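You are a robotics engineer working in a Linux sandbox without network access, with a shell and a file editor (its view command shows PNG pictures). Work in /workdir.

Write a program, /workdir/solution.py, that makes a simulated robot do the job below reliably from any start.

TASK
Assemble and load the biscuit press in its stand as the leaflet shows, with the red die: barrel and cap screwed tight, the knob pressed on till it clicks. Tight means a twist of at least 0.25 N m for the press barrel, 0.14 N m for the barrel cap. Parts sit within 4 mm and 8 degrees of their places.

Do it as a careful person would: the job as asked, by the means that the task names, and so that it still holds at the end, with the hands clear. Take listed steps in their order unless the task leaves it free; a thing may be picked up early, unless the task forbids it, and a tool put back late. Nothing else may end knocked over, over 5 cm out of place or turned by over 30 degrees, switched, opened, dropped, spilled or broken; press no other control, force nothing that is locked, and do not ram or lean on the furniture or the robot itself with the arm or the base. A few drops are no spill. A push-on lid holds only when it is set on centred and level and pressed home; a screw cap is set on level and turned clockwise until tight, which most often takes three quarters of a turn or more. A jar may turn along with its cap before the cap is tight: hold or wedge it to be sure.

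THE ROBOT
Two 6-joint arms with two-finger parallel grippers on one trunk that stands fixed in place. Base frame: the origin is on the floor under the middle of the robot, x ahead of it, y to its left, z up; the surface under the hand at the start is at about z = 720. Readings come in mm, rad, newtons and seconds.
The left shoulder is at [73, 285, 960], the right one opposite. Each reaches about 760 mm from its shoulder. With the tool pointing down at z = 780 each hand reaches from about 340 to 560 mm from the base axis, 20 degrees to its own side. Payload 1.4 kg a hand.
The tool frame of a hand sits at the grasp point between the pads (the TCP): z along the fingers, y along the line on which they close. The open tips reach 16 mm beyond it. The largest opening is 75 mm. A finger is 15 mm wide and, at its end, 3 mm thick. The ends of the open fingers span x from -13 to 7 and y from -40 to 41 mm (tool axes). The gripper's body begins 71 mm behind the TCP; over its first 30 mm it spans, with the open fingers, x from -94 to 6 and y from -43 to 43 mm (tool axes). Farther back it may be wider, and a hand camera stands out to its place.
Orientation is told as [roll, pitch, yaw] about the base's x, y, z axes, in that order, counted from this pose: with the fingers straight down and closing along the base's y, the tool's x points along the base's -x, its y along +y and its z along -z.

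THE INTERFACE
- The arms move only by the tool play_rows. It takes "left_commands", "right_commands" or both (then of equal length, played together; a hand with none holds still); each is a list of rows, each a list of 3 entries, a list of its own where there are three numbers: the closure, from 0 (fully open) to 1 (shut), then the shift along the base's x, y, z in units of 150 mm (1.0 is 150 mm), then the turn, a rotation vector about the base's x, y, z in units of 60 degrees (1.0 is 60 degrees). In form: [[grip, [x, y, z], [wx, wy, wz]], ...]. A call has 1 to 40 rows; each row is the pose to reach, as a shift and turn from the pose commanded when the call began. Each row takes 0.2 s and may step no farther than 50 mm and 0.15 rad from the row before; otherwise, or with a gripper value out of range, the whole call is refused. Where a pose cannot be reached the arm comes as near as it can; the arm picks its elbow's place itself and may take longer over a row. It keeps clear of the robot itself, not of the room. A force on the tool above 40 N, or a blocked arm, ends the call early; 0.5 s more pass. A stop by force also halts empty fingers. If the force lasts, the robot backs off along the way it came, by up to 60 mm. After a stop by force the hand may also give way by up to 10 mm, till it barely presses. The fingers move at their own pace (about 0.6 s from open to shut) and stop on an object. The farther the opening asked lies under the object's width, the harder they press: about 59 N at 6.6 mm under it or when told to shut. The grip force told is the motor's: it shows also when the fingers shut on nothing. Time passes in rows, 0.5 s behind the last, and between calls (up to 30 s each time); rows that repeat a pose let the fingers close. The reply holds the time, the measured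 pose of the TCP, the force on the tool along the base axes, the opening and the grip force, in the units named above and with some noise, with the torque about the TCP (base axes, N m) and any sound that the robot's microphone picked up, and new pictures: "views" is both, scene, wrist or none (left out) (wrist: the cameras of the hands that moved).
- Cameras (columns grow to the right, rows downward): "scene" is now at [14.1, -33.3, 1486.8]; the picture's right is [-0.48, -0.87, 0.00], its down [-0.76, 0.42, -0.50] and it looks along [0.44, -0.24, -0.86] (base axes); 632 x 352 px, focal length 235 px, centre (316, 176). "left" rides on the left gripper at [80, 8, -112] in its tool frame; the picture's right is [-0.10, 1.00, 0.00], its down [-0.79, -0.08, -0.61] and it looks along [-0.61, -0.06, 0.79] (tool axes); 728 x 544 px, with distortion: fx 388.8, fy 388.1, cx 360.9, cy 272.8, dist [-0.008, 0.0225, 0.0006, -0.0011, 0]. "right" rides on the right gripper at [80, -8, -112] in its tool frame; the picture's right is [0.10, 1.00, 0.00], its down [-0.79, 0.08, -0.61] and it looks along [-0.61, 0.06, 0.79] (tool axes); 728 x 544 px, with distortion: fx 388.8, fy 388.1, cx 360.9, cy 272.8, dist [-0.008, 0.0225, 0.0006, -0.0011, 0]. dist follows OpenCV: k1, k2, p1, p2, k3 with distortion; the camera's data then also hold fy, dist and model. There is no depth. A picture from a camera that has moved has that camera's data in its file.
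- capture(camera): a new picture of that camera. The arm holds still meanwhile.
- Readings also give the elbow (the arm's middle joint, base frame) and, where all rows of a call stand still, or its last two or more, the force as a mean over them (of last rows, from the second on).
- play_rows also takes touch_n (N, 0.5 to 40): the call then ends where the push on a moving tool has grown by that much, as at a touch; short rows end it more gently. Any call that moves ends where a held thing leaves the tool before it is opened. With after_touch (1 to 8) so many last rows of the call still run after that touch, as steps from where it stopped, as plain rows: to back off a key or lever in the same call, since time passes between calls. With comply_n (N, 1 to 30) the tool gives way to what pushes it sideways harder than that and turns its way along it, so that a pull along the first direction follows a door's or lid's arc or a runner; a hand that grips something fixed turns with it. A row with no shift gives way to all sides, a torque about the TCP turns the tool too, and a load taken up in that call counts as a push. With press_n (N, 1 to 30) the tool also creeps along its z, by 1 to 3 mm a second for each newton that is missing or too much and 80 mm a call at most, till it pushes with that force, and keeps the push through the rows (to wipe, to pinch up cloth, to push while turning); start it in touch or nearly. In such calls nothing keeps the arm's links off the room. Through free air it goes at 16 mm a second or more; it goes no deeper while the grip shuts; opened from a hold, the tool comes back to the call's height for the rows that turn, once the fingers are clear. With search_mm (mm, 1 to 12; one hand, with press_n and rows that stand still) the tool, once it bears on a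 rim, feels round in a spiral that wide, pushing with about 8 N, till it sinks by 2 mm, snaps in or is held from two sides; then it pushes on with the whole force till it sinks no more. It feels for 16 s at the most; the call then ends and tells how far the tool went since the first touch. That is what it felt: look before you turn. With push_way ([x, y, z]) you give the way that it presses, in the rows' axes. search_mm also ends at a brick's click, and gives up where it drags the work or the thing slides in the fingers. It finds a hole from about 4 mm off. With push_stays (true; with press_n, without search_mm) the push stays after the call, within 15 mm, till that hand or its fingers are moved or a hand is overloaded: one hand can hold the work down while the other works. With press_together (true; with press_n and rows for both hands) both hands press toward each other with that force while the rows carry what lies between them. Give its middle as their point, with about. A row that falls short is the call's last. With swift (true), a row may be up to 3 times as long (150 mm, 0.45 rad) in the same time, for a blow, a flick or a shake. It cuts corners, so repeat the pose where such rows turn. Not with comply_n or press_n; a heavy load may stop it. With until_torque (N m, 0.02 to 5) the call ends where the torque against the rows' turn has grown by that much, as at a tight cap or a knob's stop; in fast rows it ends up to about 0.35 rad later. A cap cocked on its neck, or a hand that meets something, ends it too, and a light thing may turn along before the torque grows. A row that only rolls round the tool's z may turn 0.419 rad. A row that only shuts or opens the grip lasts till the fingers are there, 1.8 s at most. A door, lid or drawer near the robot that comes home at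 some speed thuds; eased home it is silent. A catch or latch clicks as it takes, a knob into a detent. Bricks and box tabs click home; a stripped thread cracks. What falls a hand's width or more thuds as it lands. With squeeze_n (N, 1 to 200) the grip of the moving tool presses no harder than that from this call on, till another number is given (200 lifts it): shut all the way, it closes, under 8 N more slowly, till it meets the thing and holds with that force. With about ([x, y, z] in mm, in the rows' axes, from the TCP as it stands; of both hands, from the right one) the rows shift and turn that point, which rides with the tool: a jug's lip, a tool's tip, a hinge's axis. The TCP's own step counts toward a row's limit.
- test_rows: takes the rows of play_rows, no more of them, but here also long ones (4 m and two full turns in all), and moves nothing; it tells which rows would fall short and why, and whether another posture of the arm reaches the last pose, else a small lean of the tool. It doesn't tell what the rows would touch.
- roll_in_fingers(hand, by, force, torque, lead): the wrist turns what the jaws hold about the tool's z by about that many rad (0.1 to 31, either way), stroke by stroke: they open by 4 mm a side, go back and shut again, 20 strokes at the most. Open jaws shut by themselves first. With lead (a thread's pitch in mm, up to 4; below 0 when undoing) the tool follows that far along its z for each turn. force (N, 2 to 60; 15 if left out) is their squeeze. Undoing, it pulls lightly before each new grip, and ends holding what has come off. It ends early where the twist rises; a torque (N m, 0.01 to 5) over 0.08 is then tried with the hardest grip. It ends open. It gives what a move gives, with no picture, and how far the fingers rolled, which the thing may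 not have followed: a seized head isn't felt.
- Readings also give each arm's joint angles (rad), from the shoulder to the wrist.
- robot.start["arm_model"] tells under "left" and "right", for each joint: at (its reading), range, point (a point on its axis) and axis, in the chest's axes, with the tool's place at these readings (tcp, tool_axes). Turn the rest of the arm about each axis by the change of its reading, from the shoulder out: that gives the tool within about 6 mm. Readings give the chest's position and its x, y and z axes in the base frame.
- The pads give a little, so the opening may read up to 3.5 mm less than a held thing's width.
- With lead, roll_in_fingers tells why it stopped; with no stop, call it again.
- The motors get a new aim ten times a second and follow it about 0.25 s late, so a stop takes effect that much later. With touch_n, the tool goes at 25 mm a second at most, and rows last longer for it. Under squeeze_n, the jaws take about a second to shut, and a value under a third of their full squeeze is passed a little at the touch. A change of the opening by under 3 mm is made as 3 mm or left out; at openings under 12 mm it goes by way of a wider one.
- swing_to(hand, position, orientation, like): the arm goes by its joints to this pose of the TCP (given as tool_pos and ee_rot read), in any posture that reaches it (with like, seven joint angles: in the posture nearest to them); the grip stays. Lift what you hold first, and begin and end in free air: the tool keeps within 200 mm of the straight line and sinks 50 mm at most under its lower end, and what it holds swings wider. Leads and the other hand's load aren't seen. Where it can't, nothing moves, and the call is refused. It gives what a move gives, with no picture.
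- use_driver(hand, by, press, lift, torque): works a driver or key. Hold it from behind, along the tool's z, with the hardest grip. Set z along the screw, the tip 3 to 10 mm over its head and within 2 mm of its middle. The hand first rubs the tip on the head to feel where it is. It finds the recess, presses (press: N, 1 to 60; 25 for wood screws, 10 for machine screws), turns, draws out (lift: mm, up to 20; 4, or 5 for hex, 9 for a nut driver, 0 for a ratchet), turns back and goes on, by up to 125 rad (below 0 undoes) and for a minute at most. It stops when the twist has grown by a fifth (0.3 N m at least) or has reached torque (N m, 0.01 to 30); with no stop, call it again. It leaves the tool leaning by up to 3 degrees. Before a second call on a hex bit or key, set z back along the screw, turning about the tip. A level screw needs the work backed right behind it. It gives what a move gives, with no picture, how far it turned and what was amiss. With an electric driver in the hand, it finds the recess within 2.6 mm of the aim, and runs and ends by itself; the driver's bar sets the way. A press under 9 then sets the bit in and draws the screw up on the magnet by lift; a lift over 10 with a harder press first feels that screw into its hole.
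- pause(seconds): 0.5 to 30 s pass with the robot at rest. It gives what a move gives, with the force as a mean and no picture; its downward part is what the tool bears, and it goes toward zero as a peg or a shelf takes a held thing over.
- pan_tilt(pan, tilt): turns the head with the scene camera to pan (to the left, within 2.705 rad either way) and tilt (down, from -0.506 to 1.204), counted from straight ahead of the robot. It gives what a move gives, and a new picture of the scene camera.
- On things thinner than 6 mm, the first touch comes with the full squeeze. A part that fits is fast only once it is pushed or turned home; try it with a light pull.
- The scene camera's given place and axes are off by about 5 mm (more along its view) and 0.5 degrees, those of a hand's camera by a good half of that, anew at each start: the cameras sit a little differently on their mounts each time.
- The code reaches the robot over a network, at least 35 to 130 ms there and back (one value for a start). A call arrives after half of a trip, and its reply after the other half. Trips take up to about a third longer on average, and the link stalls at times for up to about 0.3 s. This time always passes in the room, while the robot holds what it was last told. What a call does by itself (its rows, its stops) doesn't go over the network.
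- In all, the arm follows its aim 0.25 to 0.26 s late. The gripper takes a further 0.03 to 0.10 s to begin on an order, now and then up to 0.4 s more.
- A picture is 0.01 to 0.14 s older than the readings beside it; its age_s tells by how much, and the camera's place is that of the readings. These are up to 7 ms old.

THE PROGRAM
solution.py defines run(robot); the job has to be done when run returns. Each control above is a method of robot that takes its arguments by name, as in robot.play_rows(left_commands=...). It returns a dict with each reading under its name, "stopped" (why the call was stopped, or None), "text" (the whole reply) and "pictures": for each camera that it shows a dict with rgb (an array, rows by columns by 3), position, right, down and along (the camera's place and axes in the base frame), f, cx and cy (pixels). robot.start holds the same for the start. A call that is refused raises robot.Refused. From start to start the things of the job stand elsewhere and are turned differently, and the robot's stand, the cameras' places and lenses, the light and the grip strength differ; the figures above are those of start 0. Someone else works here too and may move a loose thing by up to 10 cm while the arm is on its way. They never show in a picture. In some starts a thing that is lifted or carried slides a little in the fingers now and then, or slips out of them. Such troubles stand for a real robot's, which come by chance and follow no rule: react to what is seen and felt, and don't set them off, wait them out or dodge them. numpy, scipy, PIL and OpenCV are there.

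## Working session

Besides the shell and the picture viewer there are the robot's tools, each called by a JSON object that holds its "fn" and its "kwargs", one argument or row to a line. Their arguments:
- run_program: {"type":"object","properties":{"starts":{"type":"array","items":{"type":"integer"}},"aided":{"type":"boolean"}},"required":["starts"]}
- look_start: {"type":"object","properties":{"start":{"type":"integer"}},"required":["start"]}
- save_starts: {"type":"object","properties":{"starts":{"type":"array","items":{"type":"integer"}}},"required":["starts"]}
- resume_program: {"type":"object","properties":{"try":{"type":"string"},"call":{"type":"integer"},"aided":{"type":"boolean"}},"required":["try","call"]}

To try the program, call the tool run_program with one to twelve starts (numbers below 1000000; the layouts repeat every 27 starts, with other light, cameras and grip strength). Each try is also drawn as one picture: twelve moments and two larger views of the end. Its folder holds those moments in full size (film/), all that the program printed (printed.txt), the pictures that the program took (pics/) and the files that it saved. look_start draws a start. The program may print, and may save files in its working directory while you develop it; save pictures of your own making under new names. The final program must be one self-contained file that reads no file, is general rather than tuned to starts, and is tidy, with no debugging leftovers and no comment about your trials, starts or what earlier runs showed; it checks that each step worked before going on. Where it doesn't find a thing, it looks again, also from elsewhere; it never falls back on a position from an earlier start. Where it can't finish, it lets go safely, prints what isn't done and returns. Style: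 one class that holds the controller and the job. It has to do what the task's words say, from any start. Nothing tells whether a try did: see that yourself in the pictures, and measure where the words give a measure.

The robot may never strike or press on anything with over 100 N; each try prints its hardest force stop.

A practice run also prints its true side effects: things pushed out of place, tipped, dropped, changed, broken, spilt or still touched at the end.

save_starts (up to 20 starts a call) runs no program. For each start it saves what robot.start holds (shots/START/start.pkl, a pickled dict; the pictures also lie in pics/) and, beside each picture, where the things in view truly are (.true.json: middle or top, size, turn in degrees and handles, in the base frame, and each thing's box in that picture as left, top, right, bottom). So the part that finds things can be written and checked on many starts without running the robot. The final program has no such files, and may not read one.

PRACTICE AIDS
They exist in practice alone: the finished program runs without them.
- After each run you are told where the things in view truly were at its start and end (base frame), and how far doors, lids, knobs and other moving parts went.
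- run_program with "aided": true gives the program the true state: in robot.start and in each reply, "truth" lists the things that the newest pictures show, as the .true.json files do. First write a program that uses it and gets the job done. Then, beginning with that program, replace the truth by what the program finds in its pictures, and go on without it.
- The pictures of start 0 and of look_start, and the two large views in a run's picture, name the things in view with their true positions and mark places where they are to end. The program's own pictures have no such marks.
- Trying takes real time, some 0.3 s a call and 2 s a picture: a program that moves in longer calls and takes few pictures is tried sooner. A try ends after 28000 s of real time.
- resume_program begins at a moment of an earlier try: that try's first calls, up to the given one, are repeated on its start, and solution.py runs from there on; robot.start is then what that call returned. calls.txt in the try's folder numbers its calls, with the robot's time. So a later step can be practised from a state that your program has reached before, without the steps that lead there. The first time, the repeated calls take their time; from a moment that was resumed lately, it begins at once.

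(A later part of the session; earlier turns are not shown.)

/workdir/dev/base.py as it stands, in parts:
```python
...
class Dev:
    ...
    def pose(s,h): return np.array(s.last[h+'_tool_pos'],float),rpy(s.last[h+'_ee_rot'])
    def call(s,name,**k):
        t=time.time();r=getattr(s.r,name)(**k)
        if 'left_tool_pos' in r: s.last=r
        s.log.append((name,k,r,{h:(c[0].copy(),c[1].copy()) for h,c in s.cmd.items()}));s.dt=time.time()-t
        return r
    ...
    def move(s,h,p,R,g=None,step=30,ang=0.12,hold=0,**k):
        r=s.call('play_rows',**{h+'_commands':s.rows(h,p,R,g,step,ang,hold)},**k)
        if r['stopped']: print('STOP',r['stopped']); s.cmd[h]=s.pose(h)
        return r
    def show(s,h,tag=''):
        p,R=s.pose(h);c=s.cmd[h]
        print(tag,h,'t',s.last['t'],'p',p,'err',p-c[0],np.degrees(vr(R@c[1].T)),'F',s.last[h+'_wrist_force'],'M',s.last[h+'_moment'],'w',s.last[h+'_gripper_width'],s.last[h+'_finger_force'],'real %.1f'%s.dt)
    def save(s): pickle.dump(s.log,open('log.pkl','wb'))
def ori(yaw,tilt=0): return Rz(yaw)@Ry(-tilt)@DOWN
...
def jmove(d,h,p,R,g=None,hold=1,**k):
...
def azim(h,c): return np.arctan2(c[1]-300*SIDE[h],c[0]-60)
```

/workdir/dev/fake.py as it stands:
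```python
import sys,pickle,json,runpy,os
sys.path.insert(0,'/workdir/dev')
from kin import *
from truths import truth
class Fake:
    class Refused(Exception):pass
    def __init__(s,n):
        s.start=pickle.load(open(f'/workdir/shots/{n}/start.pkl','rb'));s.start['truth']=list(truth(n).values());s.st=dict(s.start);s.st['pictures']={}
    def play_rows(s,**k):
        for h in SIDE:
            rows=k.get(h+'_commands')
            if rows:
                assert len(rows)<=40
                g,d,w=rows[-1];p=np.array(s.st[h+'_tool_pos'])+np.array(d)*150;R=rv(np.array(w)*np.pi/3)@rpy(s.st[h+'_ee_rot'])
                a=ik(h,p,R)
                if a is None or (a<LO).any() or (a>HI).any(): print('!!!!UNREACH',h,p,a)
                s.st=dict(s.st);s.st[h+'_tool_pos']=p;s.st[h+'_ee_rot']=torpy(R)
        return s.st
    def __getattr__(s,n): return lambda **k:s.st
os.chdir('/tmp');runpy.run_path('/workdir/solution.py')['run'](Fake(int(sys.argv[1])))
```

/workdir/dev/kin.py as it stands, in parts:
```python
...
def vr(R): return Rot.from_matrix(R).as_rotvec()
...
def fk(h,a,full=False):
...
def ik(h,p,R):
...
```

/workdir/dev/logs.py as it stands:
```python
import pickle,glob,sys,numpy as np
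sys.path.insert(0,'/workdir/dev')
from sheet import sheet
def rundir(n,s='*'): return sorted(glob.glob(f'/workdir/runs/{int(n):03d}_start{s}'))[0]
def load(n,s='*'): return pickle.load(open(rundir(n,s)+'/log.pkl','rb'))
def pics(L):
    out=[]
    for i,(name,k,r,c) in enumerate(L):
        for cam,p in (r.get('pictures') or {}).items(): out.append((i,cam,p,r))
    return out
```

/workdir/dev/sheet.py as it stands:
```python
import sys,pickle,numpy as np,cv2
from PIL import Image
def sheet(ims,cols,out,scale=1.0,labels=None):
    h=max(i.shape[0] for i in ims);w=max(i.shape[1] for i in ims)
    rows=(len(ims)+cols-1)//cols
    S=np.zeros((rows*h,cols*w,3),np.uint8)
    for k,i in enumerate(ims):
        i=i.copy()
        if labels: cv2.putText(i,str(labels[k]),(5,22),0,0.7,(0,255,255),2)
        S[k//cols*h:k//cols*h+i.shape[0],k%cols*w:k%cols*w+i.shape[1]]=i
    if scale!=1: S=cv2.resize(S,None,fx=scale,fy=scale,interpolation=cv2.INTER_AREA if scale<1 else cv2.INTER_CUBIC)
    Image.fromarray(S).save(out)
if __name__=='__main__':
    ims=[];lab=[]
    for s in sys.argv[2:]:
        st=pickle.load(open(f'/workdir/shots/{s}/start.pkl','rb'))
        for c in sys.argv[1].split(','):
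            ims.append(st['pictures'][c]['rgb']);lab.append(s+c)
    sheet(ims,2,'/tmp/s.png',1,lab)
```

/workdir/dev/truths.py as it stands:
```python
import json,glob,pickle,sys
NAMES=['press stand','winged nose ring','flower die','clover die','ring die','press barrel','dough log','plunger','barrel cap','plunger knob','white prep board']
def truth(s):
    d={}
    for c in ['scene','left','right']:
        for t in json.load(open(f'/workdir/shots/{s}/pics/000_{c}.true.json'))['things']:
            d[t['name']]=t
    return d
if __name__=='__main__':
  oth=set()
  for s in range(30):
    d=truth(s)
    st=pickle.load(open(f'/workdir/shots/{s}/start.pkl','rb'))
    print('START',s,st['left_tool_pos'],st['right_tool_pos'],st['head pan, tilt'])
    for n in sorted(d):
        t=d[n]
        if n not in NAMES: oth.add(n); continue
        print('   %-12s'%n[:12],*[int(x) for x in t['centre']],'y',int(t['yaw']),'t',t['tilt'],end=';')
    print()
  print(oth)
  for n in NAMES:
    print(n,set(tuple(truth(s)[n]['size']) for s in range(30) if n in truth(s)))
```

View /tmp/s.png

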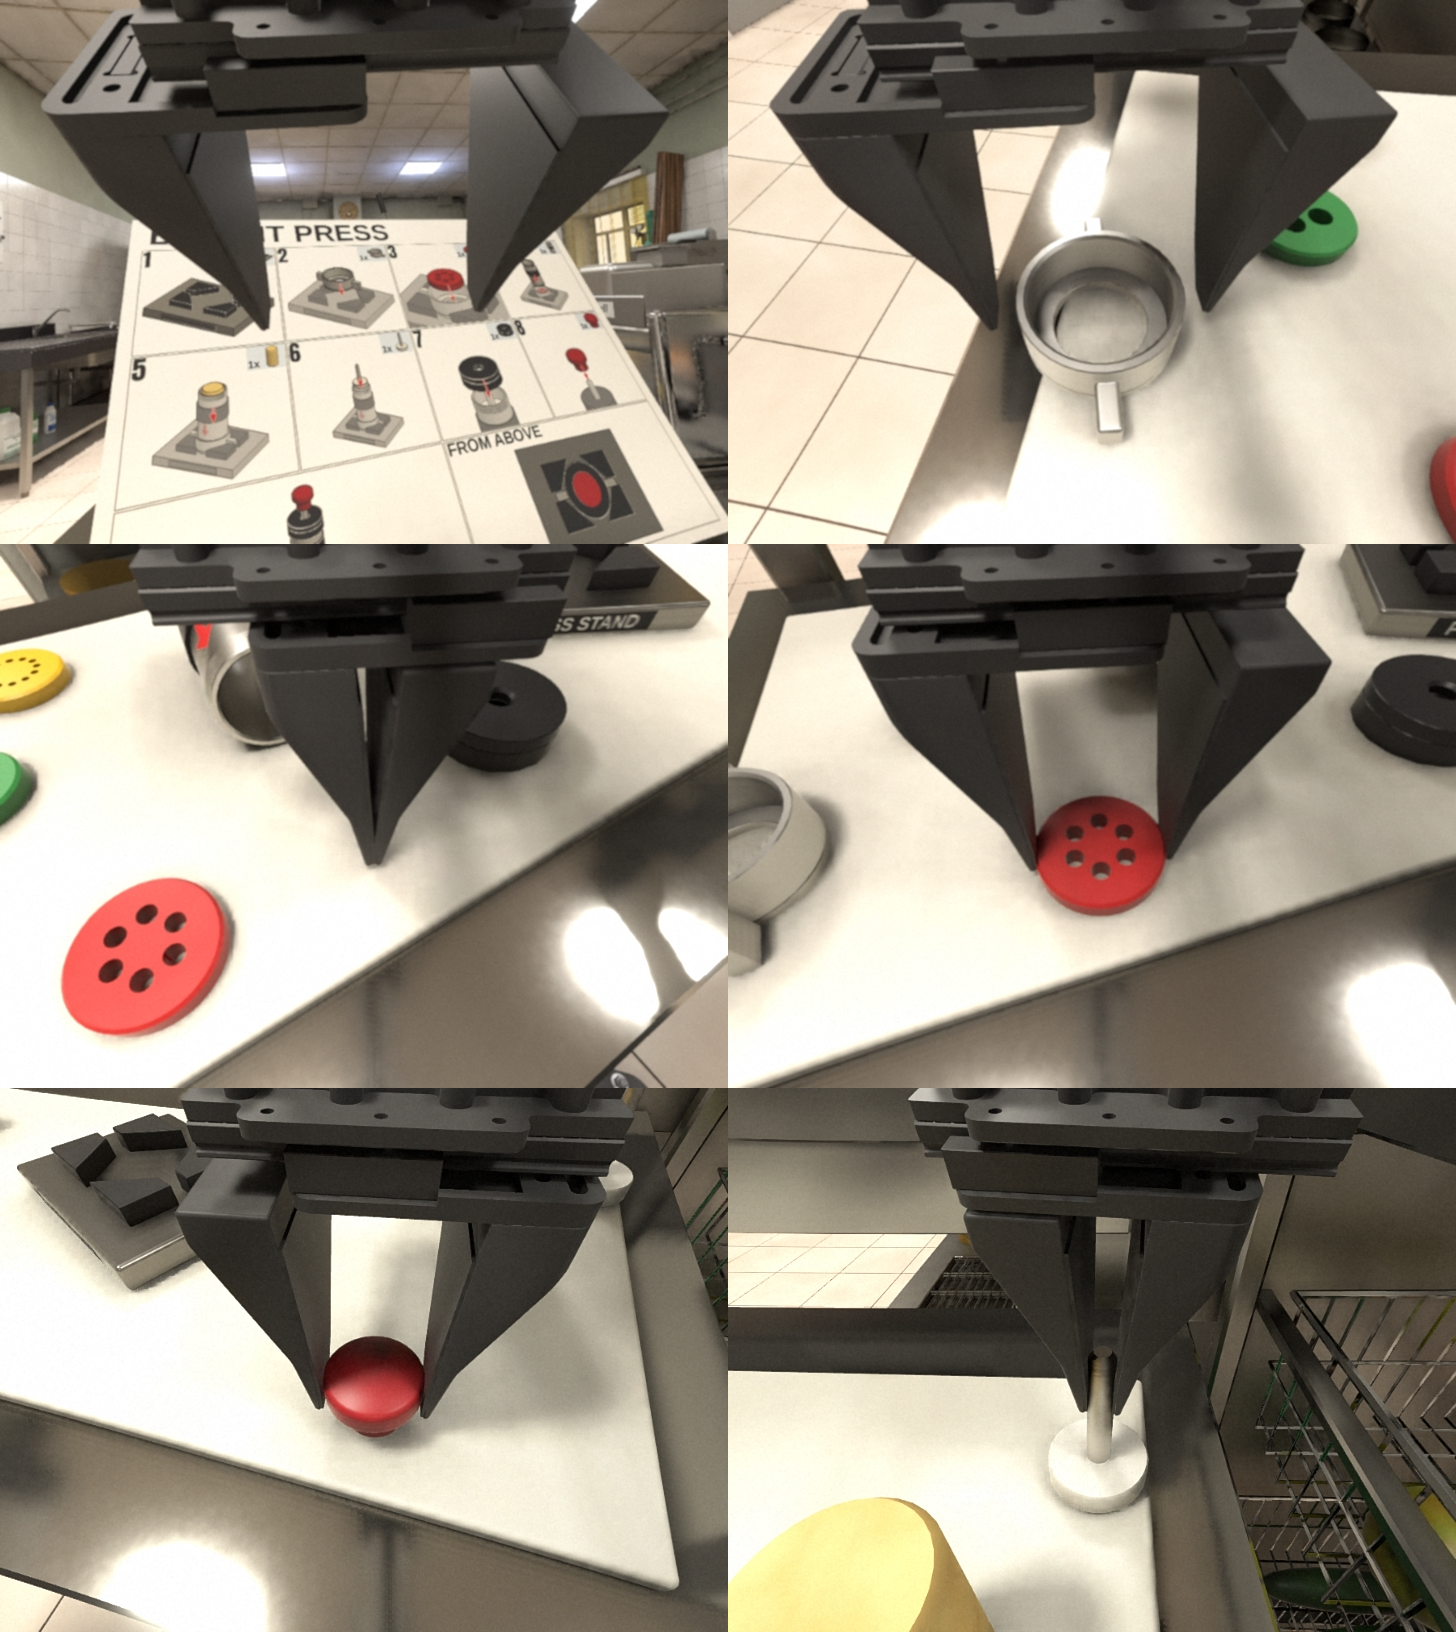

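```bash
cd /workdir; df -h . | tail -1; cat > /tmp/a.py <<'E'
import sys;sys.path.insert(0,'/workdir/dev')
from logs import *;from kin import *
np.set_printoptions(precision=2,suppress=True,linewidth=200)
for s in [9,3,24]:
  L=load(7,s)
  for h in SIDE:
    E=[];D=[];prev=None
    for name,k,r,c in L[1:]:
        if h+'_commands' not in k: continue
        qc=ik(h,*c[h]);qm=ik(h,np.array(r[h+'_tool_pos']),rpy(r[h+'_ee_rot']))
        if prev is not None: E.append(np.degrees(qc-qm));D.append(np.degrees(qc-prev))
        prev=qc
    E=np.array(E);D=np.array(D)
    print(s,h)
    for j in range(6):
        p=E[D[:,j]>2,j];n=E[D[:,j]<-2,j]
        print('  J%d  + %.2f±%.2f  - %.2f±%.2f'%(j+1,p.mean(),p.std(),n.mean(),n.std()))
    if s==9 and h=='left': print(np.c_[D,E])
L=load(7,9);p=pics(L)[5];print({k:v for k,v in p[2].items() if k!='rgb'});print(L[0][2]['truth'][0])
E
python /tmp/a.py
```

```text
/dev/vda        252G  2.3G   79G   3% /
9 left
  J1  + 0.15±0.21  - -0.15±0.23
  J2  + 0.22±0.32  - -0.34±0.20
  J3  + 0.11±0.19  - -0.07±0.51
  J4  + 0.24±0.26  - -0.18±0.23
  J5  + 0.22±0.18  - -0.23±0.17
  J6  + 0.16±0.25  - -0.22±0.25
[[ 29.74 -13.56  15.36   1.18 -28.13  64.98   0.09  -0.36   0.02   0.1   -0.22  -0.26]
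 [-22.61 -13.52  15.43 -13.5   31.26 -83.76  -0.62  -0.21   0.03  -0.16   0.64   0.14]
 [  9.42  46.87 -76.66  53.43 -10.33  -5.16  -0.08   0.33  -0.23   0.    -0.14  -0.05]
 [ -2.32  11.26 -11.67   9.43 -10.19  96.84  -0.14  -0.31   0.98  -0.26  -0.27   0.14]
 [  8.83 -26.72  51.81 -41.03  -4.7   61.9   -0.03  -0.56   0.36  -0.47  -0.11   0.39]
 [ -7.81 -19.78  13.76  -1.2   19.56 -99.24   0.01  -0.26   0.14   0.19   0.02  -0.21]
 [ -5.19  48.8  -67.4   38.42  -0.98 -37.14   0.16   0.84  -0.89   0.43  -0.17  -0.62]
 [ -3.77 -50.27  74.93 -51.49   7.66  43.94   0.08  -0.04  -0.28   0.11   0.15  -0.19]
 [ -8.86  29.44 -31.05  26.51   2.46 -33.35  -0.34   0.47  -0.14   0.07   0.18   0.01]
 [  4.62 -27.88  33.38 -33.52  -3.45   3.5    0.34  -0.4   -0.01  -0.11  -0.26  -0.13]
 [ 26.99 -11.92  12.98  -0.15 -24.83 -25.53   0.65  -0.59   0.01   0.7   -0.66  -0.67]
 [-20.81  42.85 -68.04  51.25  19.81  68.79  -0.21   0.63  -0.58   0.45   0.14   0.11]
 [ -0.81 -25.51  59.96 -62.51   0.3  -49.13  -0.3   -0.54   0.37  -0.3    0.23  -0.24]
 [  2.04  10.62 -34.82  43.91   7.39  15.48   0.25  -0.14   0.25   0.21   0.23   0.27]
 [  5.56   5.97   3.03 -12.64  -8.13  15.53   0.16   0.17   0.36  -0.42  -0.24   0.12]
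 [  0.32  17.32 -36.68  33.1   -6.92   5.97  -0.13   0.08   0.29   0.03  -0.21   0.53]
 [ -1.32 -27.7   42.66 -32.96  -8.    13.2   -0.37  -0.49  -0.11   0.24   0.03   0.35]
 [-10.62  14.09 -21.11  12.93  20.15 -65.11  -0.13   0.31  -0.14   0.17   0.15  -0.17]
 [  8.45 -19.85  20.89  -0.51  -6.76  43.4    0.13  -0.05  -0.06   0.02  -0.23   0.15]
 [ 23.46   4.84   3.96   3.68  -0.64  42.64  -0.05   0.06   0.27   0.36  -0.11   0.49]
 [  0.     4.1    4.53  -8.63   0.     0.     0.06  -0.01   0.31  -0.3   -0.11   0.15]
 [  0.     0.     0.     0.     0.     0.     0.01  -0.01   0.29  -0.27  -0.11  -0.08]
 [  0.     0.     0.     0.     0.     0.     0.03   0.     0.26  -0.27  -0.11   0.01]
 [  0.     0.     0.     0.     0.     0.     0.05  -0.01   0.28  -0.27  -0.11  -0.01]
 [  0.     0.     0.     0.     0.     0.     0.05  -0.01   0.28  -0.27  -0.11  -0.01]
 [  0.    -5.69  -7.3   12.99   0.     0.    -0.09  -0.51  -0.2    0.66  -0.11   0.13]
 [ 47.39 -23.15   6.59  16.55   0.    -2.68   0.02  -0.09   0.08   0.53  -0.09  -0.19]]
9 right
  J1  + 0.13±0.24  - -0.13±0.17
  J2  + 0.13±0.32  - -0.38±0.38
  J3  + 0.22±0.32  - -0.11±0.45
  J4  + 0.24±0.26  - -0.24±0.38
  J5  + 0.29±0.09  - -0.26±0.13
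  J6  + 0.26±0.18  - -0.24±0.19
3 left
  J1  + 0.04±0.10  - -0.14±0.08
  J2  + 0.28±0.39  - -0.39±0.12
  J3  + 0.08±0.17  - 0.05±0.78
  J4  + 0.09±0.46  - -0.19±0.18
  J5  + 0.29±0.14  - -0.29±0.11
  J6  + 0.27±0.16  - -0.22±0.12
3 right
  J1  + 0.12±0.13  - -0.18±0.15
  J2  + 0.29±0.23  - -0.29±0.15
  J3  + 0.22±0.18  - -0.35±0.29
  J4  + 0.44±0.26  - -0.34±0.16
  J5  + 0.36±0.19  - -0.14±0.15
  J6  + 0.18±0.21  - -0.09±0.13
24 left
  J1  + 0.14±0.17  - -0.07±0.08
  J2  + 0.37±0.13  - -0.34±0.27
  J3  + 0.06±0.19  - -0.31±0.32
  J4  + 0.20±0.25  - -0.06±0.18
  J5  + 0.24±0.11  - -0.25±0.18
  J6  + 0.28±0.16  - -0.28±0.15
24 right
  J1  + 0.23±0.19  - -0.09±0.09
  J2  + 0.26±0.21  - -0.44±0.12
  J3  + 0.28±0.17  - -0.05±0.39
  J4  + 0.19±0.20  - -0.29±0.23
  J5  + 0.20±0.04  - -0.31±0.17
  J6  + 0.15±0.12  - -0.32±0.17
{'position': array([ 313.2,  110. , 1001.9]), 'right': array([ 0.24, -0.86,  0.45]), 'down': array([-0.93, -0.06,  0.37]), 'along': array([-0.29, -0.5 , -0.81]), 'f': 388.8, 'cx': 360.9, 'cy': 272.8, 'fy': 388.1, 'dist': array([-0.01,  0.02,  0.  , -0.  ,  0.  ]), 'model': 'radial', 'age_s': 0.045}
{'name': 'press stand', 'centre': [284.0, -99.0, 744.0], 'size': [150.0, 110.0, 28.0], 'yaw': -75.0, 'tilt': 0, 'foot_top_z': [730.0, 758.0]}
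```

```bash
cd /workdir; python - <<'E'
import sys;sys.path.insert(0,'/workdir/dev')
from truths import *;from kin import *
import pickle
for s in range(27):
    d=truth(s);st=pickle.load(open(f'/workdir/shots/{s}/start.pkl','rb'))
    b=d['white prep board'];a=np.radians(b['yaw']);c=np.array(b['centre'])
    f=lambda p:(Rz(-a)@(np.array(p)-c))[:2].round().astype(int).tolist()
    print(s,'B',b['centre'][:2],b['yaw'],'hands',f(st['left_tool_pos']),int(st['left_tool_pos'][2]),f(st['right_tool_pos']),int(st['right_tool_pos'][2]),'park',f([250,350,0]),f([250,-350,0]),np.round(st['head pan, tilt'],2))
    print('    ',*[n.split()[-1 if n!='dough log' else 0][:5]+str(f(d[n]['centre'])).replace(' ','')+('' if not d[n]['tilt'] else 't%d'%d[n]['tilt']) for n in ['press stand','winged nose ring','flower die','press barrel','dough log','plunger','barrel cap','plunger knob'] if n in d], 'syaw',(d['press stand']['yaw']-b['yaw'])%180)
E
```

```text
0 B [462.0, -85.0] -93.0 hands [-73, -191] 951 [219, -188] 1016 park [-423, -234] [276, -198] [-0.51  1.04]
     stand[0,-20] ring[-120,-84] die[-207,-137] barre[-29,98]t90 dough[120,-67] plung[314,-121] cap[368,45]t17 knob[155,71] syaw 0.0
1 B [361.0, -43.0] -89.0 hands [-456, -59] 977 [247, -51] 1013 park [-395, -104] [305, -116] [0.04 1.17]
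     stand[-36,-64] ring[-171,-45] die[-144,68] barre[-263,-160]t100 dough[-64,107] plung[292,-62] cap[89,-146]t19 knob[288,134] syaw 102.0
2 B [432.0, 138.0] -49.0 hands [-86, -96] 973 [117, -263] 996 park [-279, 2] [249, -458] [0.02 1.08]
     stand[72,103] ring[-159,-104] die[-73,-6] barre[-46,83]t90 dough[31,-102] plung[337,-35] cap[296,-115] knob[170,120] syaw 91.0
3 B [439.0, -109.0] -92.0 hands [-178, -120] 951 [184, -86] 950 park [-452, -205] [247, -180] [-0.21  0.91]
     stand[0,-20] ring[-141,-70] die[-314,-105] barre[-106,89]t90 dough[227,-2] plung[116,-87] cap[129,91] knob[13,113] syaw 0.0
4 B [405.0, 0.0] -90.0 hands [-494, -55] 954 [181, -54] 950 park [-350, -155] [350, -155] [-0.06  1.02]
     stand[0,-20] ring[-153,17] die[-116,143]t25 barre[-323,-103]t90 dough[80,98] plung[185,-160]t21 cap[164,115] knob[305,-5] syaw 0.0
5 B [415.0, 55.0] -88.0 hands [-51, -93] 985 [510, -172] 1016 park [-301, -155] [399, -179] [-0.1   1.08]
     stand[56,33] ring[-89,-144]t20 die[-258,-136] barre[-172,40]t90 dough[330,86] plung[272,21] cap[138,-111] knob[229,-48] syaw 163.0
6 B [512.0, 51.0] -92.0 hands [-60, -203] 980 [217, -210] 1017 park [-290, -272] [410, -248] [0.11 1.06]
     stand[178,131] ring[155,-73] die[-137,-143]t25 barre[50,-23]t90 dough[305,135] plung[308,24] cap[-21,-120] knob[304,-99] syaw 105.0
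7 B [479.0, 47.0] -91.0 hands [-49, -159] 951 [311, -91] 951 park [-299, -234] [401, -222] [0.22 1.06]
     stand[-7,108] ring[-180,-42] die[-11,-97] barre[-308,-115]t90 dough[193,111] plung[354,67] cap[318,-43] knob[224,-121] syaw 110.0
8 B [455.0, 0.0] -90.0 hands [-66, -188] 1002 [228, -133] 1008 park [-350, -205] [350, -205] [-0.08  1.07]
     stand[-11,-86] ring[-254,-89] die[-160,-150]t19 barre[-55,134]t90 dough[-27,63] plung[298,9] cap[221,-68] knob[124,16] syaw 107.0
9 B [371.0, 12.0] -91.0 hands [-69, -114] 993 [194, -17] 951 park [-336, -127] [364, -115] [0.12 1.12]
     stand[113,-85] ring[-18,85] die[-309,-107] barre[-155,115]t90 dough[235,109] plung[124,135] cap[317,-49] knob[303,36] syaw 16.0
10 B [455.0, 0.0] -90.0 hands [-216, -79] 951 [454, -188] 1013 park [-350, -205] [350, -205] [0.33 1.15]
     stand[17,-85] ring[-209,-69] die[-314,-113] barre[135,156]t78 dough[239,188]t90 plung[213,-51] cap[-13,93] knob[151,27] syaw 60.0
11 B [401.0, -8.0] -94.0 hands [-462, -61] 951 [238, -71] 993 park [-347, -176] [352, -127] [0.14 1.2 ]
     stand[16,34] ring[-324,-106] die[-28,-124] barre[-141,-25]t90 dough[348,124] plung[275,102] cap[184,86] knob[158,-102] syaw 113.0
12 B [403.0, -109.0] -89.0 hands [-528, -5] 945 [154, -114] 973 park [-462, -145] [238, -157] [-0.54  1.13]
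     stand[0,-20] ring[-123,-135] die[-190,-38] barre[-72,122]t90 dough[49,106] plung[230,-82] cap[163,147]t17 knob[21,-137] syaw 0.0
13 B [412.0, 53.0] -92.0 hands [-35, -157] 1013 [145, -147] 1009 park [-291, -172] [408, -148] [0.07 1.07]
     stand[121,-83] ring[-182,-63] die[-287,-105] barre[-101,133]t90 dough[289,-88] plung[302,15] cap[35,129] knob[303,113] syaw 41.0
14 B [503.0, 94.0] -94.0 hands [-113, -135] 951 [175, -223] 1009 park [-238, -270] [461, -221] [0.12 1.02]
     stand[-71,-63] ring[-22,118] die[-194,-3] barre[96,105]t90 dough[280,-6] plung[354,-34] cap[303,131] knob[229,-104] syaw 81.0
15 B [457.0, 155.0] -91.0 hands [10, -156] 1002 [321, -161] 1023 park [-191, -210] [509, -198] [0.33 1.06]
     stand[93,-57] ring[-251,-105] die[-83,-143]t23 barre[-114,-58]t90 dough[-43,76] plung[380,98]t22 cap[340,-31] knob[124,108] syaw 155.0
16 B [454.0, -96.0] -92.0 hands [-90, -183] 952 [188, -69] 951 park [-439, -219] [261, -195] [-0.6   1.15]
     stand[51,112] ring[-129,-16] die[-49,-92] barre[-118,103]t90 dough[334,73] plung[90,-65] cap[206,148]t16 knob[294,-58] syaw 48.0
17 B [504.0, -17.0] -89.0 hands [-188, -211] 981 [78, -250] 1011 park [-371, -248] [329, -260] [-0.04  1.03]
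     stand[-104,0] ring[-103,-135] die[-274,-128] barre[-335,-24]t90 dough[-70,190]t90 plung[260,-6] cap[74,-123] knob[97,114] syaw 17.0
18 B [468.0, 2.0] -91.0 hands [-71, -208] 990 [173, -108] 951 park [-344, -224] [356, -212] [0.12 1.08]
     stand[77,10] ring[-343,-62] die[-212,-100] barre[-95,13]t90 dough[293,3] plung[342,77] cap[-128,-106] knob[255,-107] syaw 151.0
19 B [546.0, 35.0] -88.0 hands [-150, -183] 955 [484, -297] 1014 park [-325, -285] [374, -309] [0.  0.9]
     stand[-70,-63] ring[-324,-111] die[-222,-92] barre[-53,135]t90 dough[64,-43] plung[292,159]t24 cap[195,-7] knob[227,-114] syaw 143.0
20 B [526.0, -106.0] -91.0 hands [-192, -207] 952 [147, -217] 991 park [-451, -284] [249, -272] [-0.06  0.84]
     stand[21,28] ring[-97,-114] die[-320,-148]t23 barre[-141,103]t90 dough[149,78] plung[87,-104] cap[162,2] knob[258,-7] syaw 162.0
21 B [417.0, 66.0] -45.0 hands [-145, 41] 951 [-3, -224] 1012 park [-319, 83] [176, -412] [0.15 1.1 ]
     stand[92,83] ring[-151,-86] die[-25,-91] barre[60,-93]t90 dough[-37,13] plung[218,22] cap[-89,107] knob[351,1] syaw 86.0
22 B [497.0, 87.0] -47.0 hands [-208, -95] 1001 [-44, -279] 1016 park [-361, -1] [151, -479] [0.16 1.05]
     stand[12,-6] ring[-157,-115] die[-51,-136] barre[146,-9]t90 dough[61,-137] plung[219,-133] cap[49,144]t19 knob[333,41] syaw 167.0
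23 B [405.0, -100.0] -90.0 hands [-125, -132] 952 [137, -89] 996 park [-450, -155] [250, -155] [0.03 1.15]
     stand[11,65] ring[-9,-151]t16 die[-343,-81] barre[-140,134]t90 dough[140,116] plung[346,126] cap[162,-94] knob[238,45] syaw 53.0
24 B [471.0, 39.0] -91.0 hands [-27, -145] 952 [295, -164] 951 park [-307, -226] [393, -214] [0.15 1.08]
     stand[91,-8] ring[-95,100] die[-39,-115] barre[-263,-137]t90 dough[173,114] plung[322,55] cap[311,-129] knob[165,-140] syaw 23.0
25 B [505.0, -100.0] -90.0 hands [-492, -204] 950 [167, -133] 951 park [-450, -255] [250, -255] [-0.02  1.04]
     stand[244,61] ring[-121,-150]t16 die[-318,-78] barre[-159,45]t90 dough[209,-137] plung[124,-132] cap[45,96] knob[44,-114] syaw 80.0
26 B [428.0, -62.0] -90.0 hands [-112, -158] 951 [211, -143] 951 park [-412, -178] [288, -178] [-0.21  1.06]
     stand[53,114] ring[43,-125] die[-194,18] barre[-334,-69]t90 dough[355,-47] plung[227,29] cap[296,-128] knob[128,-51] syaw 65.0
```

```bash
cd /workdir; cat > solution.py <<'E'
import sys
sys.path.insert(0,'/workdir/dev')
from base import *
def jrows(d,h,Q):
    p0,R0=d.cmd[h];P=[fk(h,q) for q in Q]
    rows=[[float(d.g[h]),((q-p0)/150).tolist(),(vr(M@R0.T)/(np.pi/3)).tolist()] for q,M in P]
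    d.cmd[h]=P[-1];return d.call('play_rows',**{h+'_commands':rows})
def run(robot):
    d=Dev(robot);rng=np.random.default_rng(1);f=open('out.txt','w')
    try:
        h='right';jmove(d,'left',[250,350,970],ori(0.2))
        qm=lambda:ik(h,*d.pose(h))
        for mode in ['plain','dither','dither2','plain','dither','dither2','steps']:
          for rep in range(2):
            p=np.array([400,-80,900])+rng.normal(size=3)*10;R=ori(azim(h,p),0.35+0.2*rep)
            jmove(d,h,p+[0,0,40]+rng.normal(size=3)*20,R);d.move(h,p,R,step=10,hold=1);qt=ik(h,p,R);qc=qt.copy()
            print(mode,file=f)
            def rep_():print('   ',d.pose(h)[0]-p,np.degrees(qm()-qt),np.degrees(qc-qm()),d.last[h+'_wrist_force'],d.last[h+'_moment'],file=f)
            rep_()
            if mode=='steps':
                for s in [1]*8+[-1]*14+[1]*10:
                    qc=qc+np.radians(0.08)*s*np.array([1,1,-1,1,1,1]);jrows(d,h,[qc,qc]);rep_()
                continue
            for it in range(5):
                if mode=='plain': qc=qc+qt-qm();jrows(d,h,[qc,qc])
                else:
                    if it: qc=qc+(qt-qm())
                    A=np.radians([.4,.7,-.6,.6,.6,.6]);seq=[1,-.85,.7,-.6,.5,-.4,.3,-.2,0] if mode=='dither' else [.8,.8,-.65,-.65,.5,.5,-.4,-.4,.3,.3,-.2,-.2,0]
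                    jrows(d,h,[qc+A*a for a in seq])
                rep_()
            d.call('pause',seconds=3);rep_()
    finally: d.save();f.close()
E
python dev/fake.py 3 | tail -3
```

```text
(no output)
```

{"fn": "run_program", "kwargs": {
  "starts": [3,9],
  "aided": true
}}

```text
start 3: the program ran to its end; ended at 284 s after 165 calls; force stops 0; side effects: none; picture: runs/008_start3/film.png
truly, at the start (base frame, mm): press stand middle [419.0, -108.0, 744.0], turned -92.0 degrees; winged nose ring middle [374.0, 34.0, 742.0], turned -125.0 degrees; flower die middle [345.0, 208.0, 734.0], turned 113.0 degrees; dough log middle [429.0, -336.0, 765.0], turned -103.0 degrees; plunger middle [348.0, -222.0, 763.0], turned -124.0 degrees; press barrel middle [532.0, -6.0, 757.0], turned 60.0 degrees; barrel cap middle [525.0, -241.0, 739.0], turned 9.0 degrees; plunger knob middle [551.0, -126.0, 744.0], turned -156.0 degrees; clover die middle [452.0, 156.0, 734.0], turned -92.0 degrees; ring die middle [531.0, 129.0, 734.0], turned -92.0 degrees; white prep board middle [439.0, -109.0, 725.0], turned -92.0 degrees; pasta roller crank middle [753.0, -345.0, 928.0], turned to -0.0 degrees (shut 0.0, open 360.0); cooking apple middle [371.0, -624.0, 666.0], turned -8.0 degrees; biscuit press leaflet middle [766.0, -27.0, 1005.0], turned -88.0 degrees
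truly, at the end (base frame, mm): press stand middle [419.0, -108.0, 744.0], turned -92.0 degrees; winged nose ring middle [374.0, 34.0, 742.0], turned -125.0 degrees; flower die middle [345.0, 208.0, 734.0], turned 113.0 degrees; dough log middle [429.0, -336.0, 765.0], turned -103.0 degrees; plunger middle [348.0, -222.0, 763.0], turned -124.0 degrees; press barrel middle [532.0, -6.0, 757.0], turned 60.0 degrees; barrel cap middle [525.0, -241.0, 739.0], turned 9.0 degrees; plunger knob middle [551.0, -126.0, 744.0], turned -156.0 degrees; white prep board middle [439.0, -109.0, 725.0], turned -92.0 degrees; clover die middle [452.0, 156.0, 734.0], turned -92.0 degrees; ring die middle [531.0, 129.0, 734.0], turned -92.0 degrees; biscuit press leaflet middle [766.0, -27.0, 1005.0], turned -88.0 degrees; pasta roller crank middle [753.0, -345.0, 928.0], turned to -0.0 degrees (shut 0.0, open 360.0)
truly, parts that move: pasta roller crank turns from 0 (shut) to 360 (open) degrees: -0 at the start, -0 to -0 on the way, -0 at the end

start 9: the program ran to its end; ended at 279 s after 165 calls; force stops 0; side effects: none; picture: runs/008_start9/film.png
truly, at the start (base frame, mm): press stand middle [284.0, -99.0, 744.0], turned -75.0 degrees; winged nose ring middle [456.0, 29.0, 742.0], turned -168.0 degrees; flower die middle [269.0, 323.0, 734.0], turned 71.0 degrees; dough log middle [476.0, -225.0, 765.0], turned -14.0 degrees; plunger middle [504.0, -114.0, 763.0], turned -14.0 degrees; press barrel middle [489.0, 165.0, 757.0], turned 150.0 degrees; barrel cap middle [316.0, -304.0, 739.0], turned 4.0 degrees; plunger knob middle [402.0, -292.0, 744.0], turned 53.0 degrees; white prep board middle [371.0, 12.0, 725.0], turned -91.0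 degrees; clover die middle [380.0, 277.0, 734.0], turned -91.0 degrees; pasta roller crank middle [703.0, -245.0, 928.0], turned to -0.0 degrees (shut 0.0, open 360.0); ring die middle [460.0, 251.0, 734.0], turned -91.0 degrees; cooking apple middle [321.0, -524.0, 666.0], turned -8.0 degrees; cooking apple middle [435.0, -517.0, 666.0], turned 2.0 degrees
truly, at the end (base frame, mm): press stand middle [284.0, -99.0, 744.0], turned -75.0 degrees; winged nose ring middle [456.0, 29.0, 742.0], turned -168.0 degrees; flower die middle [269.0, 323.0, 734.0], turned 71.0 degrees; dough log middle [476.0, -225.0, 765.0], turned -14.0 degrees; plunger middle [504.0, -114.0, 763.0], turned -14.0 degrees; press barrel middle [489.0, 165.0, 757.0], turned 150.0 degrees; barrel cap middle [316.0, -304.0, 739.0], turned 4.0 degrees; plunger knob middle [402.0, -292.0, 744.0], turned 53.0 degrees; white prep board middle [371.0, 12.0, 725.0], turned -91.0 degrees; clover die middle [380.0, 277.0, 734.0], turned -91.0 degrees; ring die middle [460.0, 251.0, 734.0], turned -91.0 degrees; pasta roller crank middle [703.0, -245.0, 928.0], turned to -0.0 degrees (shut 0.0, open 360.0); biscuit press leaflet middle [730.0, 147.0, 1006.0], turned -85.0 degrees
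truly, parts that move: pasta roller crank turns from 0 (shut) to 360 (open) degrees: -0 at the start, -0 to -0 on the way, -0 at the end; pasta roller front roll turns from 0 (shut) to 360 (open) degrees: 0 at the start, 0 to 0 on the way, 0 at the end; pasta roller back roll turns from 0 (shut) to 360 (open) degrees: -0 at the start, -0 to -0 on the way, -0 at the end
```

```bash
cd /workdir; head -48 runs/008_start3/out.txt | cut -c1-170; tail -34 runs/008_start3/out.txt | cut -c1-170
```

```text
plain
    [0.74 0.08 2.9 ] [ 0.08 -0.2  -0.35  0.32 -0.38 -0.26] [-0.08  0.2   0.35 -0.32  0.38  0.26] [-0.8, -0.7, 0.3] [-0.05, 0.03, 0.02]
    [-0.16  0.18  0.3 ] [ 0.1  -0.07  0.04 -0.03 -0.18 -0.02] [-0.18  0.27  0.31 -0.3   0.56  0.28] [-0.6, 0.1, 0.5] [-0.05, 0.02, 0.0]
    [-0.16  0.08  0.3 ] [ 0.09 -0.08  0.06 -0.03 -0.17 -0.  ] [-0.27  0.35  0.25 -0.26  0.73  0.28] [-0.1, 1.0, 0.6] [0.01, 0.0, -0.02]
    [-0.06 -0.62 -2.  ] [-0.18  0.42 -0.2   0.25  0.28 -0.02] [-0.09 -0.07  0.46 -0.51  0.45  0.3 ] [-1.4, 0.1, -0.9] [-0.01, 0.01, -0.02]
    [ 0.04  0.18 -2.9 ] [-0.06  0.38  0.1  -0.25  0.26  0.25] [-0.03 -0.44  0.36 -0.26  0.19  0.05] [1.1, 0.1, -0.5] [0.02, 0.02, -0.02]
    [-0.36  0.58 -0.7 ] [-0.06  0.09  0.03 -0.06  0.35 -0.13] [ 0.03 -0.53  0.33 -0.2  -0.16  0.18] [-0.3, 0.1, -0.8] [0.02, 0.0, -0.01]
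    [-0.46  0.78 -0.5 ] [-0.03  0.09 -0.02 -0.01  0.38 -0.05] [ 0.   -0.53  0.37 -0.25 -0.19  0.1 ] [1.2, 0.7, -0.1] [-0.04, 0.01, 0.0]
plain
    [ 0.97 -0.41  2.55] [-0.13 -0.19 -0.31  0.33  0.02  0.03] [ 0.13  0.19  0.31 -0.33 -0.02 -0.03] [0.1, -0.2, -0.5] [-0.01, 0.03, -0.02]
    [-0.13  0.39  0.25] [ 0.02 -0.2   0.29 -0.38  0.05 -0.1 ] [ 0.11  0.39  0.02  0.05 -0.07  0.07] [-1.0, -0.4, 0.5] [-0.01, 0.04, 0.03]
    [-0.83 -0.61 -1.65] [-0.03  0.15  0.08  0.11  0.02 -0.15] [ 0.14  0.23 -0.06 -0.06 -0.1   0.22] [-0.3, -1.2, -0.1] [-0.01, -0.03, -0.03]
    [-0.43  0.49 -1.25] [ 0.12  0.16  0.06 -0.11 -0.01  0.16] [ 0.02  0.08 -0.12  0.04 -0.08  0.05] [-2.8, -2.3, -0.1] [0.04, -0.06, 0.03]
    [ 0.37 -0.61 -0.85] [-0.09  0.06  0.13 -0.19  0.03  0.24] [ 0.11  0.02 -0.25  0.23 -0.12 -0.19] [-0.2, 0.3, 0.0] [-0.02, 0.0, 0.0]
    [ 0.27 -0.11 -0.35] [-0.01  0.06  0.01 -0.07 -0.01  0.18] [ 0.12 -0.04 -0.26  0.3  -0.11 -0.36] [-0.3, 0.1, -0.7] [0.0, -0.01, 0.03]
    [ 0.37 -0.01 -0.25] [-0.01  0.08 -0.04 -0.04 -0.01  0.17] [ 0.12 -0.06 -0.21  0.27 -0.11 -0.36] [-0.5, -0.4, -0.2] [0.0, -0.04, 0.03]
dither
    [ 0.46 -0.67 -0.78] [-0.12  0.34 -0.35  0.35  0.04  0.12] [ 0.12 -0.34  0.35 -0.35 -0.04 -0.12] [0.6, 0.0, 1.6] [-0.03, 0.03, 0.06]
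    [-0.24 -0.07 -0.18] [ 0.11  0.11 -0.13  0.2  -0.27 -0.1 ] [-0.11 -0.11  0.13 -0.2   0.27  0.1 ] [-1.1, -0.5, -1.9] [-0.01, -0.01, 0.0]
    [0.16 0.23 0.02] [ 0.01 -0.09  0.15 -0.23 -0.   -0.01] [-0.12 -0.02 -0.02  0.03  0.27  0.11] [-0.4, 1.0, 0.3] [0.01, 0.0, -0.02]
    [ 0.46 -0.27 -0.18] [-0.07  0.2  -0.27  0.24  0.03  0.07] [-0.05 -0.22  0.26 -0.21  0.24  0.04] [-0.1, -0.3, -1.0] [-0.01, -0.03, 0.02]
    [-0.34 -0.17 -0.38] [-0.02 -0.1   0.24 -0.2   0.04 -0.03] [-0.04 -0.12  0.01 -0.01  0.2   0.07] [1.0, 1.3, 0.2] [-0.03, -0.02, 0.03]
    [-0.44 -0.37  0.12] [ 0.03 -0.08  0.07  0.06 -0.09  0.08] [-0.07 -0.04 -0.06 -0.08  0.28 -0.01] [0.2, -0.6, -0.2] [-0.01, 0.0, -0.02]
    [-0.54 -0.17  0.12] [ 0.07 -0.17  0.22 -0.1  -0.1   0.05] [-0.1   0.05 -0.2   0.09  0.29  0.02] [-0.4, -0.4, 0.5] [-0.02, 0.0, -0.02]
dither
    [-0.28 -0.23  2.52] [ 0.19 -0.31 -0.21  0.46 -0.52 -0.19] [-0.19  0.31  0.21 -0.46  0.52  0.19] [0.1, -0.1, 0.7] [-0.03, 0.04, 0.0]
    [-0.28 -0.43  0.72] [-0.02 -0.15  0.01  0.14 -0.04 -0.06] [ 0.02  0.15 -0.01 -0.14  0.04  0.06] [0.2, 0.4, 0.5] [-0.04, 0.0, -0.01]
    [ 0.52  0.07 -1.08] [-0.01  0.1   0.18 -0.4  -0.01  0.18] [ 0.03  0.05 -0.19  0.26  0.04 -0.12] [1.0, -0.8, 0.0] [-0.02, 0.01, -0.01]
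    [-1.08 -0.73 -0.98] [ 0.1   0.09 -0.02  0.33 -0.24 -0.01] [-0.06 -0.04 -0.17 -0.07  0.28 -0.11] [-0.2, -0.3, -1.0] [0.02, -0.06, 0.03]
    [0.02 0.27 0.42] [-0.02 -0.12  0.11 -0.16  0.07 -0.16] [-0.05  0.08 -0.28  0.09  0.2   0.05] [-0.5, -0.3, -0.4] [-0.03, -0.02, 0.02]
    [ 0.22 -0.23  0.12] [-0.08  0.   -0.03  0.03  0.14  0.24] [ 0.03  0.08 -0.25  0.06  0.06 -0.18] [-0.6, -0.9, 0.1] [0.02, 0.0, 0.01]
    [ 0.42 -0.13  0.22] [-0.08  0.04 -0.1   0.06  0.15  0.24] [ 0.04  0.04 -0.18  0.03  0.06 -0.19] [-0.9, 0.0, -0.6] [-0.02, 0.01, -0.02]
dither2
    [-0.39 -0.21  2.35] [ 0.13 -0.38 -0.03  0.25 -0.28  0.02] [-0.13  0.38  0.03 -0.25  0.28 -0.02] [-0.3, -0.3, 0.6] [-0.05, 0.03, -0.02]
    [ 0.41  0.29 -0.55] [ 0.08  0.19 -0.12 -0.01 -0.19 -0.04] [-0.08 -0.19  0.12  0.01  0.19  0.04] [0.3, 0.1, 0.2] [0.01, -0.01, -0.01]
    [-1.29 -0.11 -0.05] [ 0.05 -0.28  0.38 -0.16  0.05 -0.17] [-0.13  0.09 -0.26  0.17  0.13  0.21] [-0.6, -0.6, 0.6] [-0.02, -0.04, -0.03]
    [0.61 0.09 0.95] [-0.05  0.01 -0.23  0.16  0.11  0.3 ] [-0.08  0.08 -0.04  0.01  0.02 -0.1 ] [0.6, 0.2, -0.1] [0.02, -0.04, 0.03]
    [-0.49  0.49 -0.65] [ 0.11  0.06  0.07 -0.07 -0.08 -0.23] [-0.19  0.03 -0.11  0.08  0.1   0.13] [-0.1, 0.4, 0.8] [-0.01, 0.03, 0.04]
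    [ 0.21 -1.21  0.15] [-0.23 -0.06  0.03  0.08  0.15  0.09] [ 0.04  0.09 -0.14 -0.   -0.04  0.04] [-0.9, -2.2, -1.2] [0.05, -0.04, 0.02]
    [ 0.31 -1.31  0.25] [-0.2  -0.06  0.01  0.11  0.02  0.06] [ 0.01  0.09 -0.12 -0.03  0.08  0.07] [0.5, 0.6, -0.1] [0.0, 0.02, 0.0]
dither2
    [-1.48 -0.78 -2.42] [-0.    0.21  0.13  0.18  0.05  0.08] [ 0.   -0.21 -0.13 -0.18 -0.05 -0.08] [2.1, 1.3, 0.4] [-0.02, 0.01, 0.03]
    [-0.48 -0.38  0.28] [ 0.04 -0.06 -0.02  0.2  -0.15 -0.05] [-0.04  0.06  0.02 -0.2   0.15  0.05] [0.6, 0.1, -0.7] [0.05, 0.03, -0.04]
    [0.92 0.32 0.28] [ 0.02  0.06 -0.07 -0.15 -0.1   0.02] [-0.06  0.01  0.1  -0.05  0.25  0.03] [0.6, -0.7, 1.2] [0.02, 0.05, 0.0]
    [-1.38 -0.18 -1.82] [-0.04  0.08  0.23 -0.03  0.27 -0.03] [-0.02 -0.07 -0.13 -0.03 -0.02  0.07] [-0.8, 0.0, 0.4] [-0.02, -0.01, -0.06]
    [ 0.12 -0.18 -0.72] [ 0.04  0.1   0.03 -0.07 -0.17 -0.  ] [-0.06 -0.17 -0.16  0.04  0.16  0.07] [0.7, 0.2, 0.0] [0.01, -0.01, 0.01]
    [ 0.32 -0.08  0.38] [-0.09  0.02 -0.12  0.1   0.15  0.06] [ 0.02 -0.19 -0.04 -0.06  0.01  0.01] [0.7, 0.1, -0.5] [-0.01, 0.01, 0.04]
    [ 0.42 -0.28  0.38] [-0.16 -0.06  0.03 -0.09  0.28  0.07] [ 0.1  -0.11 -0.19  0.13 -0.12 -0.01] [0.7, 0.2, -0.8] [-0.03, -0.01, 0.01]
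steps
    [-2.   -1.74 -0.35] [-0.17 -0.43  0.58 -0.03  0.33  0.27] [ 0.17  0.43 -0.58  0.03 -0.33 -0.27] [-0.3, -0.7, 0.5] [0.02, 0.07, 0.03]
    [-2.2  -0.84  0.05] [-0.03 -0.48  0.58 -0.1   0.26  0.14] [ 0.11  0.56 -0.66  0.18 -0.18 -0.06] [-0.6, -0.3, 0.0] [-0.05, 0.02, 0.03]
    [-1.7  -0.44 -0.75] [-0.01 -0.21  0.4  -0.07  0.25  0.14] [ 0.17  0.37 -0.56  0.23 -0.09  0.02] [-0.9, -1.6, 0.4] [0.0, 0.01, 0.0]
    [-2.1  -0.04 -0.85] [ 0.02 -0.23  0.44 -0.1   0.35  0.1 ] [ 0.22  0.47 -0.68  0.34 -0.11  0.14] [0.2, -0.4, 0.2] [-0.02, -0.01, -0.01]
    [-2.6   1.76 -0.35] [ 0.3  -0.07  0.08  0.21  0.36  0.31] [ 0.02  0.39 -0.4   0.11 -0.04  0.01] [0.1, -0.5, 0.3] [0.02, 0.03, -0.01]
    [-2.6   1.96 -0.35] [ 0.34 -0.04  0.06  0.22  0.31  0.32] [ 0.06  0.44 -0.46  0.18  0.09  0.08] [-0.8, -2.0, -0.8] [0.03, 0.05, -0.01]
    [-3.1   2.76 -0.35] [ 0.39 -0.04  0.05  0.22  0.58  0.57] [ 0.09  0.52 -0.53  0.26 -0.1  -0.09] [-0.2, 0.1, 0.6] [0.01, -0.04, 0.01]
    [-2.7   2.76 -0.35] [ 0.4   0.03 -0.04  0.24  0.45  0.47] [ 0.16  0.53 -0.52  0.32  0.11  0.09] [1.0, 0.0, -0.2] [-0.04, -0.01, 0.02]
    [-3.1   3.56 -1.75] [ 0.55  0.56 -0.56  0.81  0.4   0.49] [ 0.09  0.08 -0.08 -0.17  0.24  0.15] [-1.0, -1.0, -0.3] [0.0, -0.01, 0.02]
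    [-2.9   3.16 -1.65] [ 0.48  0.46 -0.42  0.65  0.44  0.55] [ 0.08  0.1  -0.14 -0.09  0.12  0.01] [0.7, 0.5, 0.4] [0.01, 0.03, -0.02]
    [-2.8   3.06 -1.75] [ 0.45  0.56 -0.56  0.81  0.48  0.62] [ 0.03 -0.08  0.08 -0.33 -0.   -0.14] [-0.4, -0.3, 0.0] [-0.02, -0.04, 0.0]
    [-1.5   1.96 -2.15] [ 0.22  0.48 -0.27  0.3   0.49  0.63] [ 0.18 -0.08 -0.13  0.1  -0.09 -0.23] [3.0, 3.6, 1.5] [-0.07, 0.06, -0.06]
    [-1.8   2.06 -2.65] [ 0.26  0.52 -0.21  0.27  0.47  0.59] [ 0.06 -0.2  -0.11  0.05 -0.15 -0.27] [0.2, 0.1, -0.9] [0.01, 0.02, 0.0]
    [-1.5   1.66 -2.65] [ 0.25  0.57 -0.29  0.36  0.27  0.45] [-0.01 -0.33  0.05 -0.12 -0.03 -0.21] [1.0, 0.2, -0.1] [0.01, 0.04, -0.03]
    [-1.6   1.06 -2.75] [ 0.25  0.49 -0.17  0.31  0.1   0.35] [-0.09 -0.33  0.01 -0.15  0.06 -0.19] [2.0, 0.4, 0.7] [-0.01, 0.0, -0.03]
    [-1.5   1.26 -2.65] [ 0.31  0.36  0.05 -0.01 -0.11  0.  ] [-0.23 -0.28 -0.13  0.09  0.19  0.08] [1.8, 0.2, 0.0] [0.0, 0.01, 0.02]
    [-1.5   0.86 -2.85] [ 0.26  0.33  0.14 -0.06 -0.08  0.05] [-0.26 -0.33 -0.14  0.06  0.08 -0.05] [1.2, 0.7, -1.2] [-0.01, 0.03, 0.01]
    [-1.5   0.86 -2.85] [ 0.26  0.33  0.14 -0.06 -0.08  0.05] [-0.34 -0.41 -0.06 -0.02  0.   -0.13] [1.6, 1.2, 0.2] [-0.01, 0.03, -0.05]
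    [-1.1  -0.94 -2.65] [-0.03  0.02  0.55 -0.4   0.    0.  ] [-0.13 -0.18 -0.39  0.24 -0.16 -0.16] [0.5, 1.0, 0.6] [-0.03, 0.02, 0.0]
    [-0.5  -1.84 -2.45] [-0.04  0.05  0.44 -0.26 -0.4  -0.19] [-0.2  -0.29 -0.2   0.02  0.16 -0.05] [0.4, -0.1, -0.4] [-0.01, -0.02, -0.03]
    [-0.6  -1.34 -2.05] [ 0.02  0.06  0.34 -0.17 -0.37 -0.14] [-0.34 -0.38 -0.02 -0.15  0.05 -0.18] [3.4, 1.6, 0.7] [-0.04, 0.04, 0.0]
    [ 0.7  -2.14 -1.15] [-0.2  -0.07  0.39 -0.37 -0.35 -0.29] [-0.2  -0.33  0.01 -0.03 -0.05 -0.11] [1.0, 0.7, -0.3] [0.01, -0.01, -0.01]
    [ 0.6  -2.14 -1.15] [-0.19 -0.09  0.41 -0.37 -0.36 -0.3 ] [-0.29 -0.39  0.07 -0.11 -0.12 -0.18] [0.3, 1.1, 0.4] [-0.04, 0.01, 0.03]
    [ 0.6  -2.14 -1.15] [-0.19 -0.09  0.41 -0.37 -0.36 -0.3 ] [-0.21 -0.31 -0.01 -0.03 -0.04 -0.1 ] [1.1, 1.0, 0.3] [0.04, 0.05, 0.02]
    [ 0.3  -1.64 -1.15] [-0.09 -0.09  0.4  -0.37 -0.41 -0.38] [-0.23 -0.23 -0.08  0.05  0.09  0.06] [1.1, 0.5, 0.2] [-0.01, 0.04, 0.06]
    [ 0.2  -1.64 -1.15] [-0.09 -0.1   0.42 -0.38 -0.41 -0.39] [-0.15 -0.14 -0.18  0.14  0.17  0.15] [0.4, -0.3, -0.7] [-0.01, 0.01, 0.01]
    [ 0.1  -1.24 -0.95] [-0.01 -0.09  0.36 -0.33 -0.45 -0.36] [-0.15 -0.07 -0.2   0.17  0.29  0.2 ] [-0.2, -0.9, -0.6] [0.01, 0.04, 0.03]
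    [-0.1  -0.84 -0.75] [-0.01 -0.14  0.39 -0.37 -0.24 -0.12] [-0.07  0.06 -0.31  0.29  0.16  0.04] [-0.4, 0.1, 0.0] [0.0, 0.02, 0.0]
    [-0.1  -0.84 -0.75] [-0.01 -0.14  0.39 -0.37 -0.24 -0.12] [ 0.01  0.14 -0.39  0.37  0.24  0.12] [-0.5, -0.5, -0.1] [-0.02, -0.01, 0.0]
    [-0.9  -0.34 -0.55] [-0.01 -0.07  0.18  0.01  0.08 -0.06] [ 0.09  0.15 -0.26  0.07  0.    0.14] [-1.9, -1.9, -1.8] [0.02, -0.04, -0.03]
    [-0.9  -0.24 -0.35] [ 0.05 -0.16  0.28 -0.12 -0.04 -0.07] [ 0.11  0.32 -0.44  0.28  0.2   0.23] [-2.0, -1.2, 0.1] [0.01, -0.02, -0.01]
    [-1.6   0.86 -0.75] [ 0.29 -0.05  0.2  -0.03 -0.19 -0.13] [-0.05  0.29 -0.44  0.27  0.43  0.37] [-0.3, -1.2, 0.0] [0.04, 0.0, 0.0]
    [-1.    2.16 -1.25] [ 0.2   0.36 -0.25  0.18  0.34  0.1 ] [ 0.12 -0.04 -0.07  0.14 -0.02  0.22] [-1.8, -2.7, -1.0] [-0.02, -0.06, -0.01]
```

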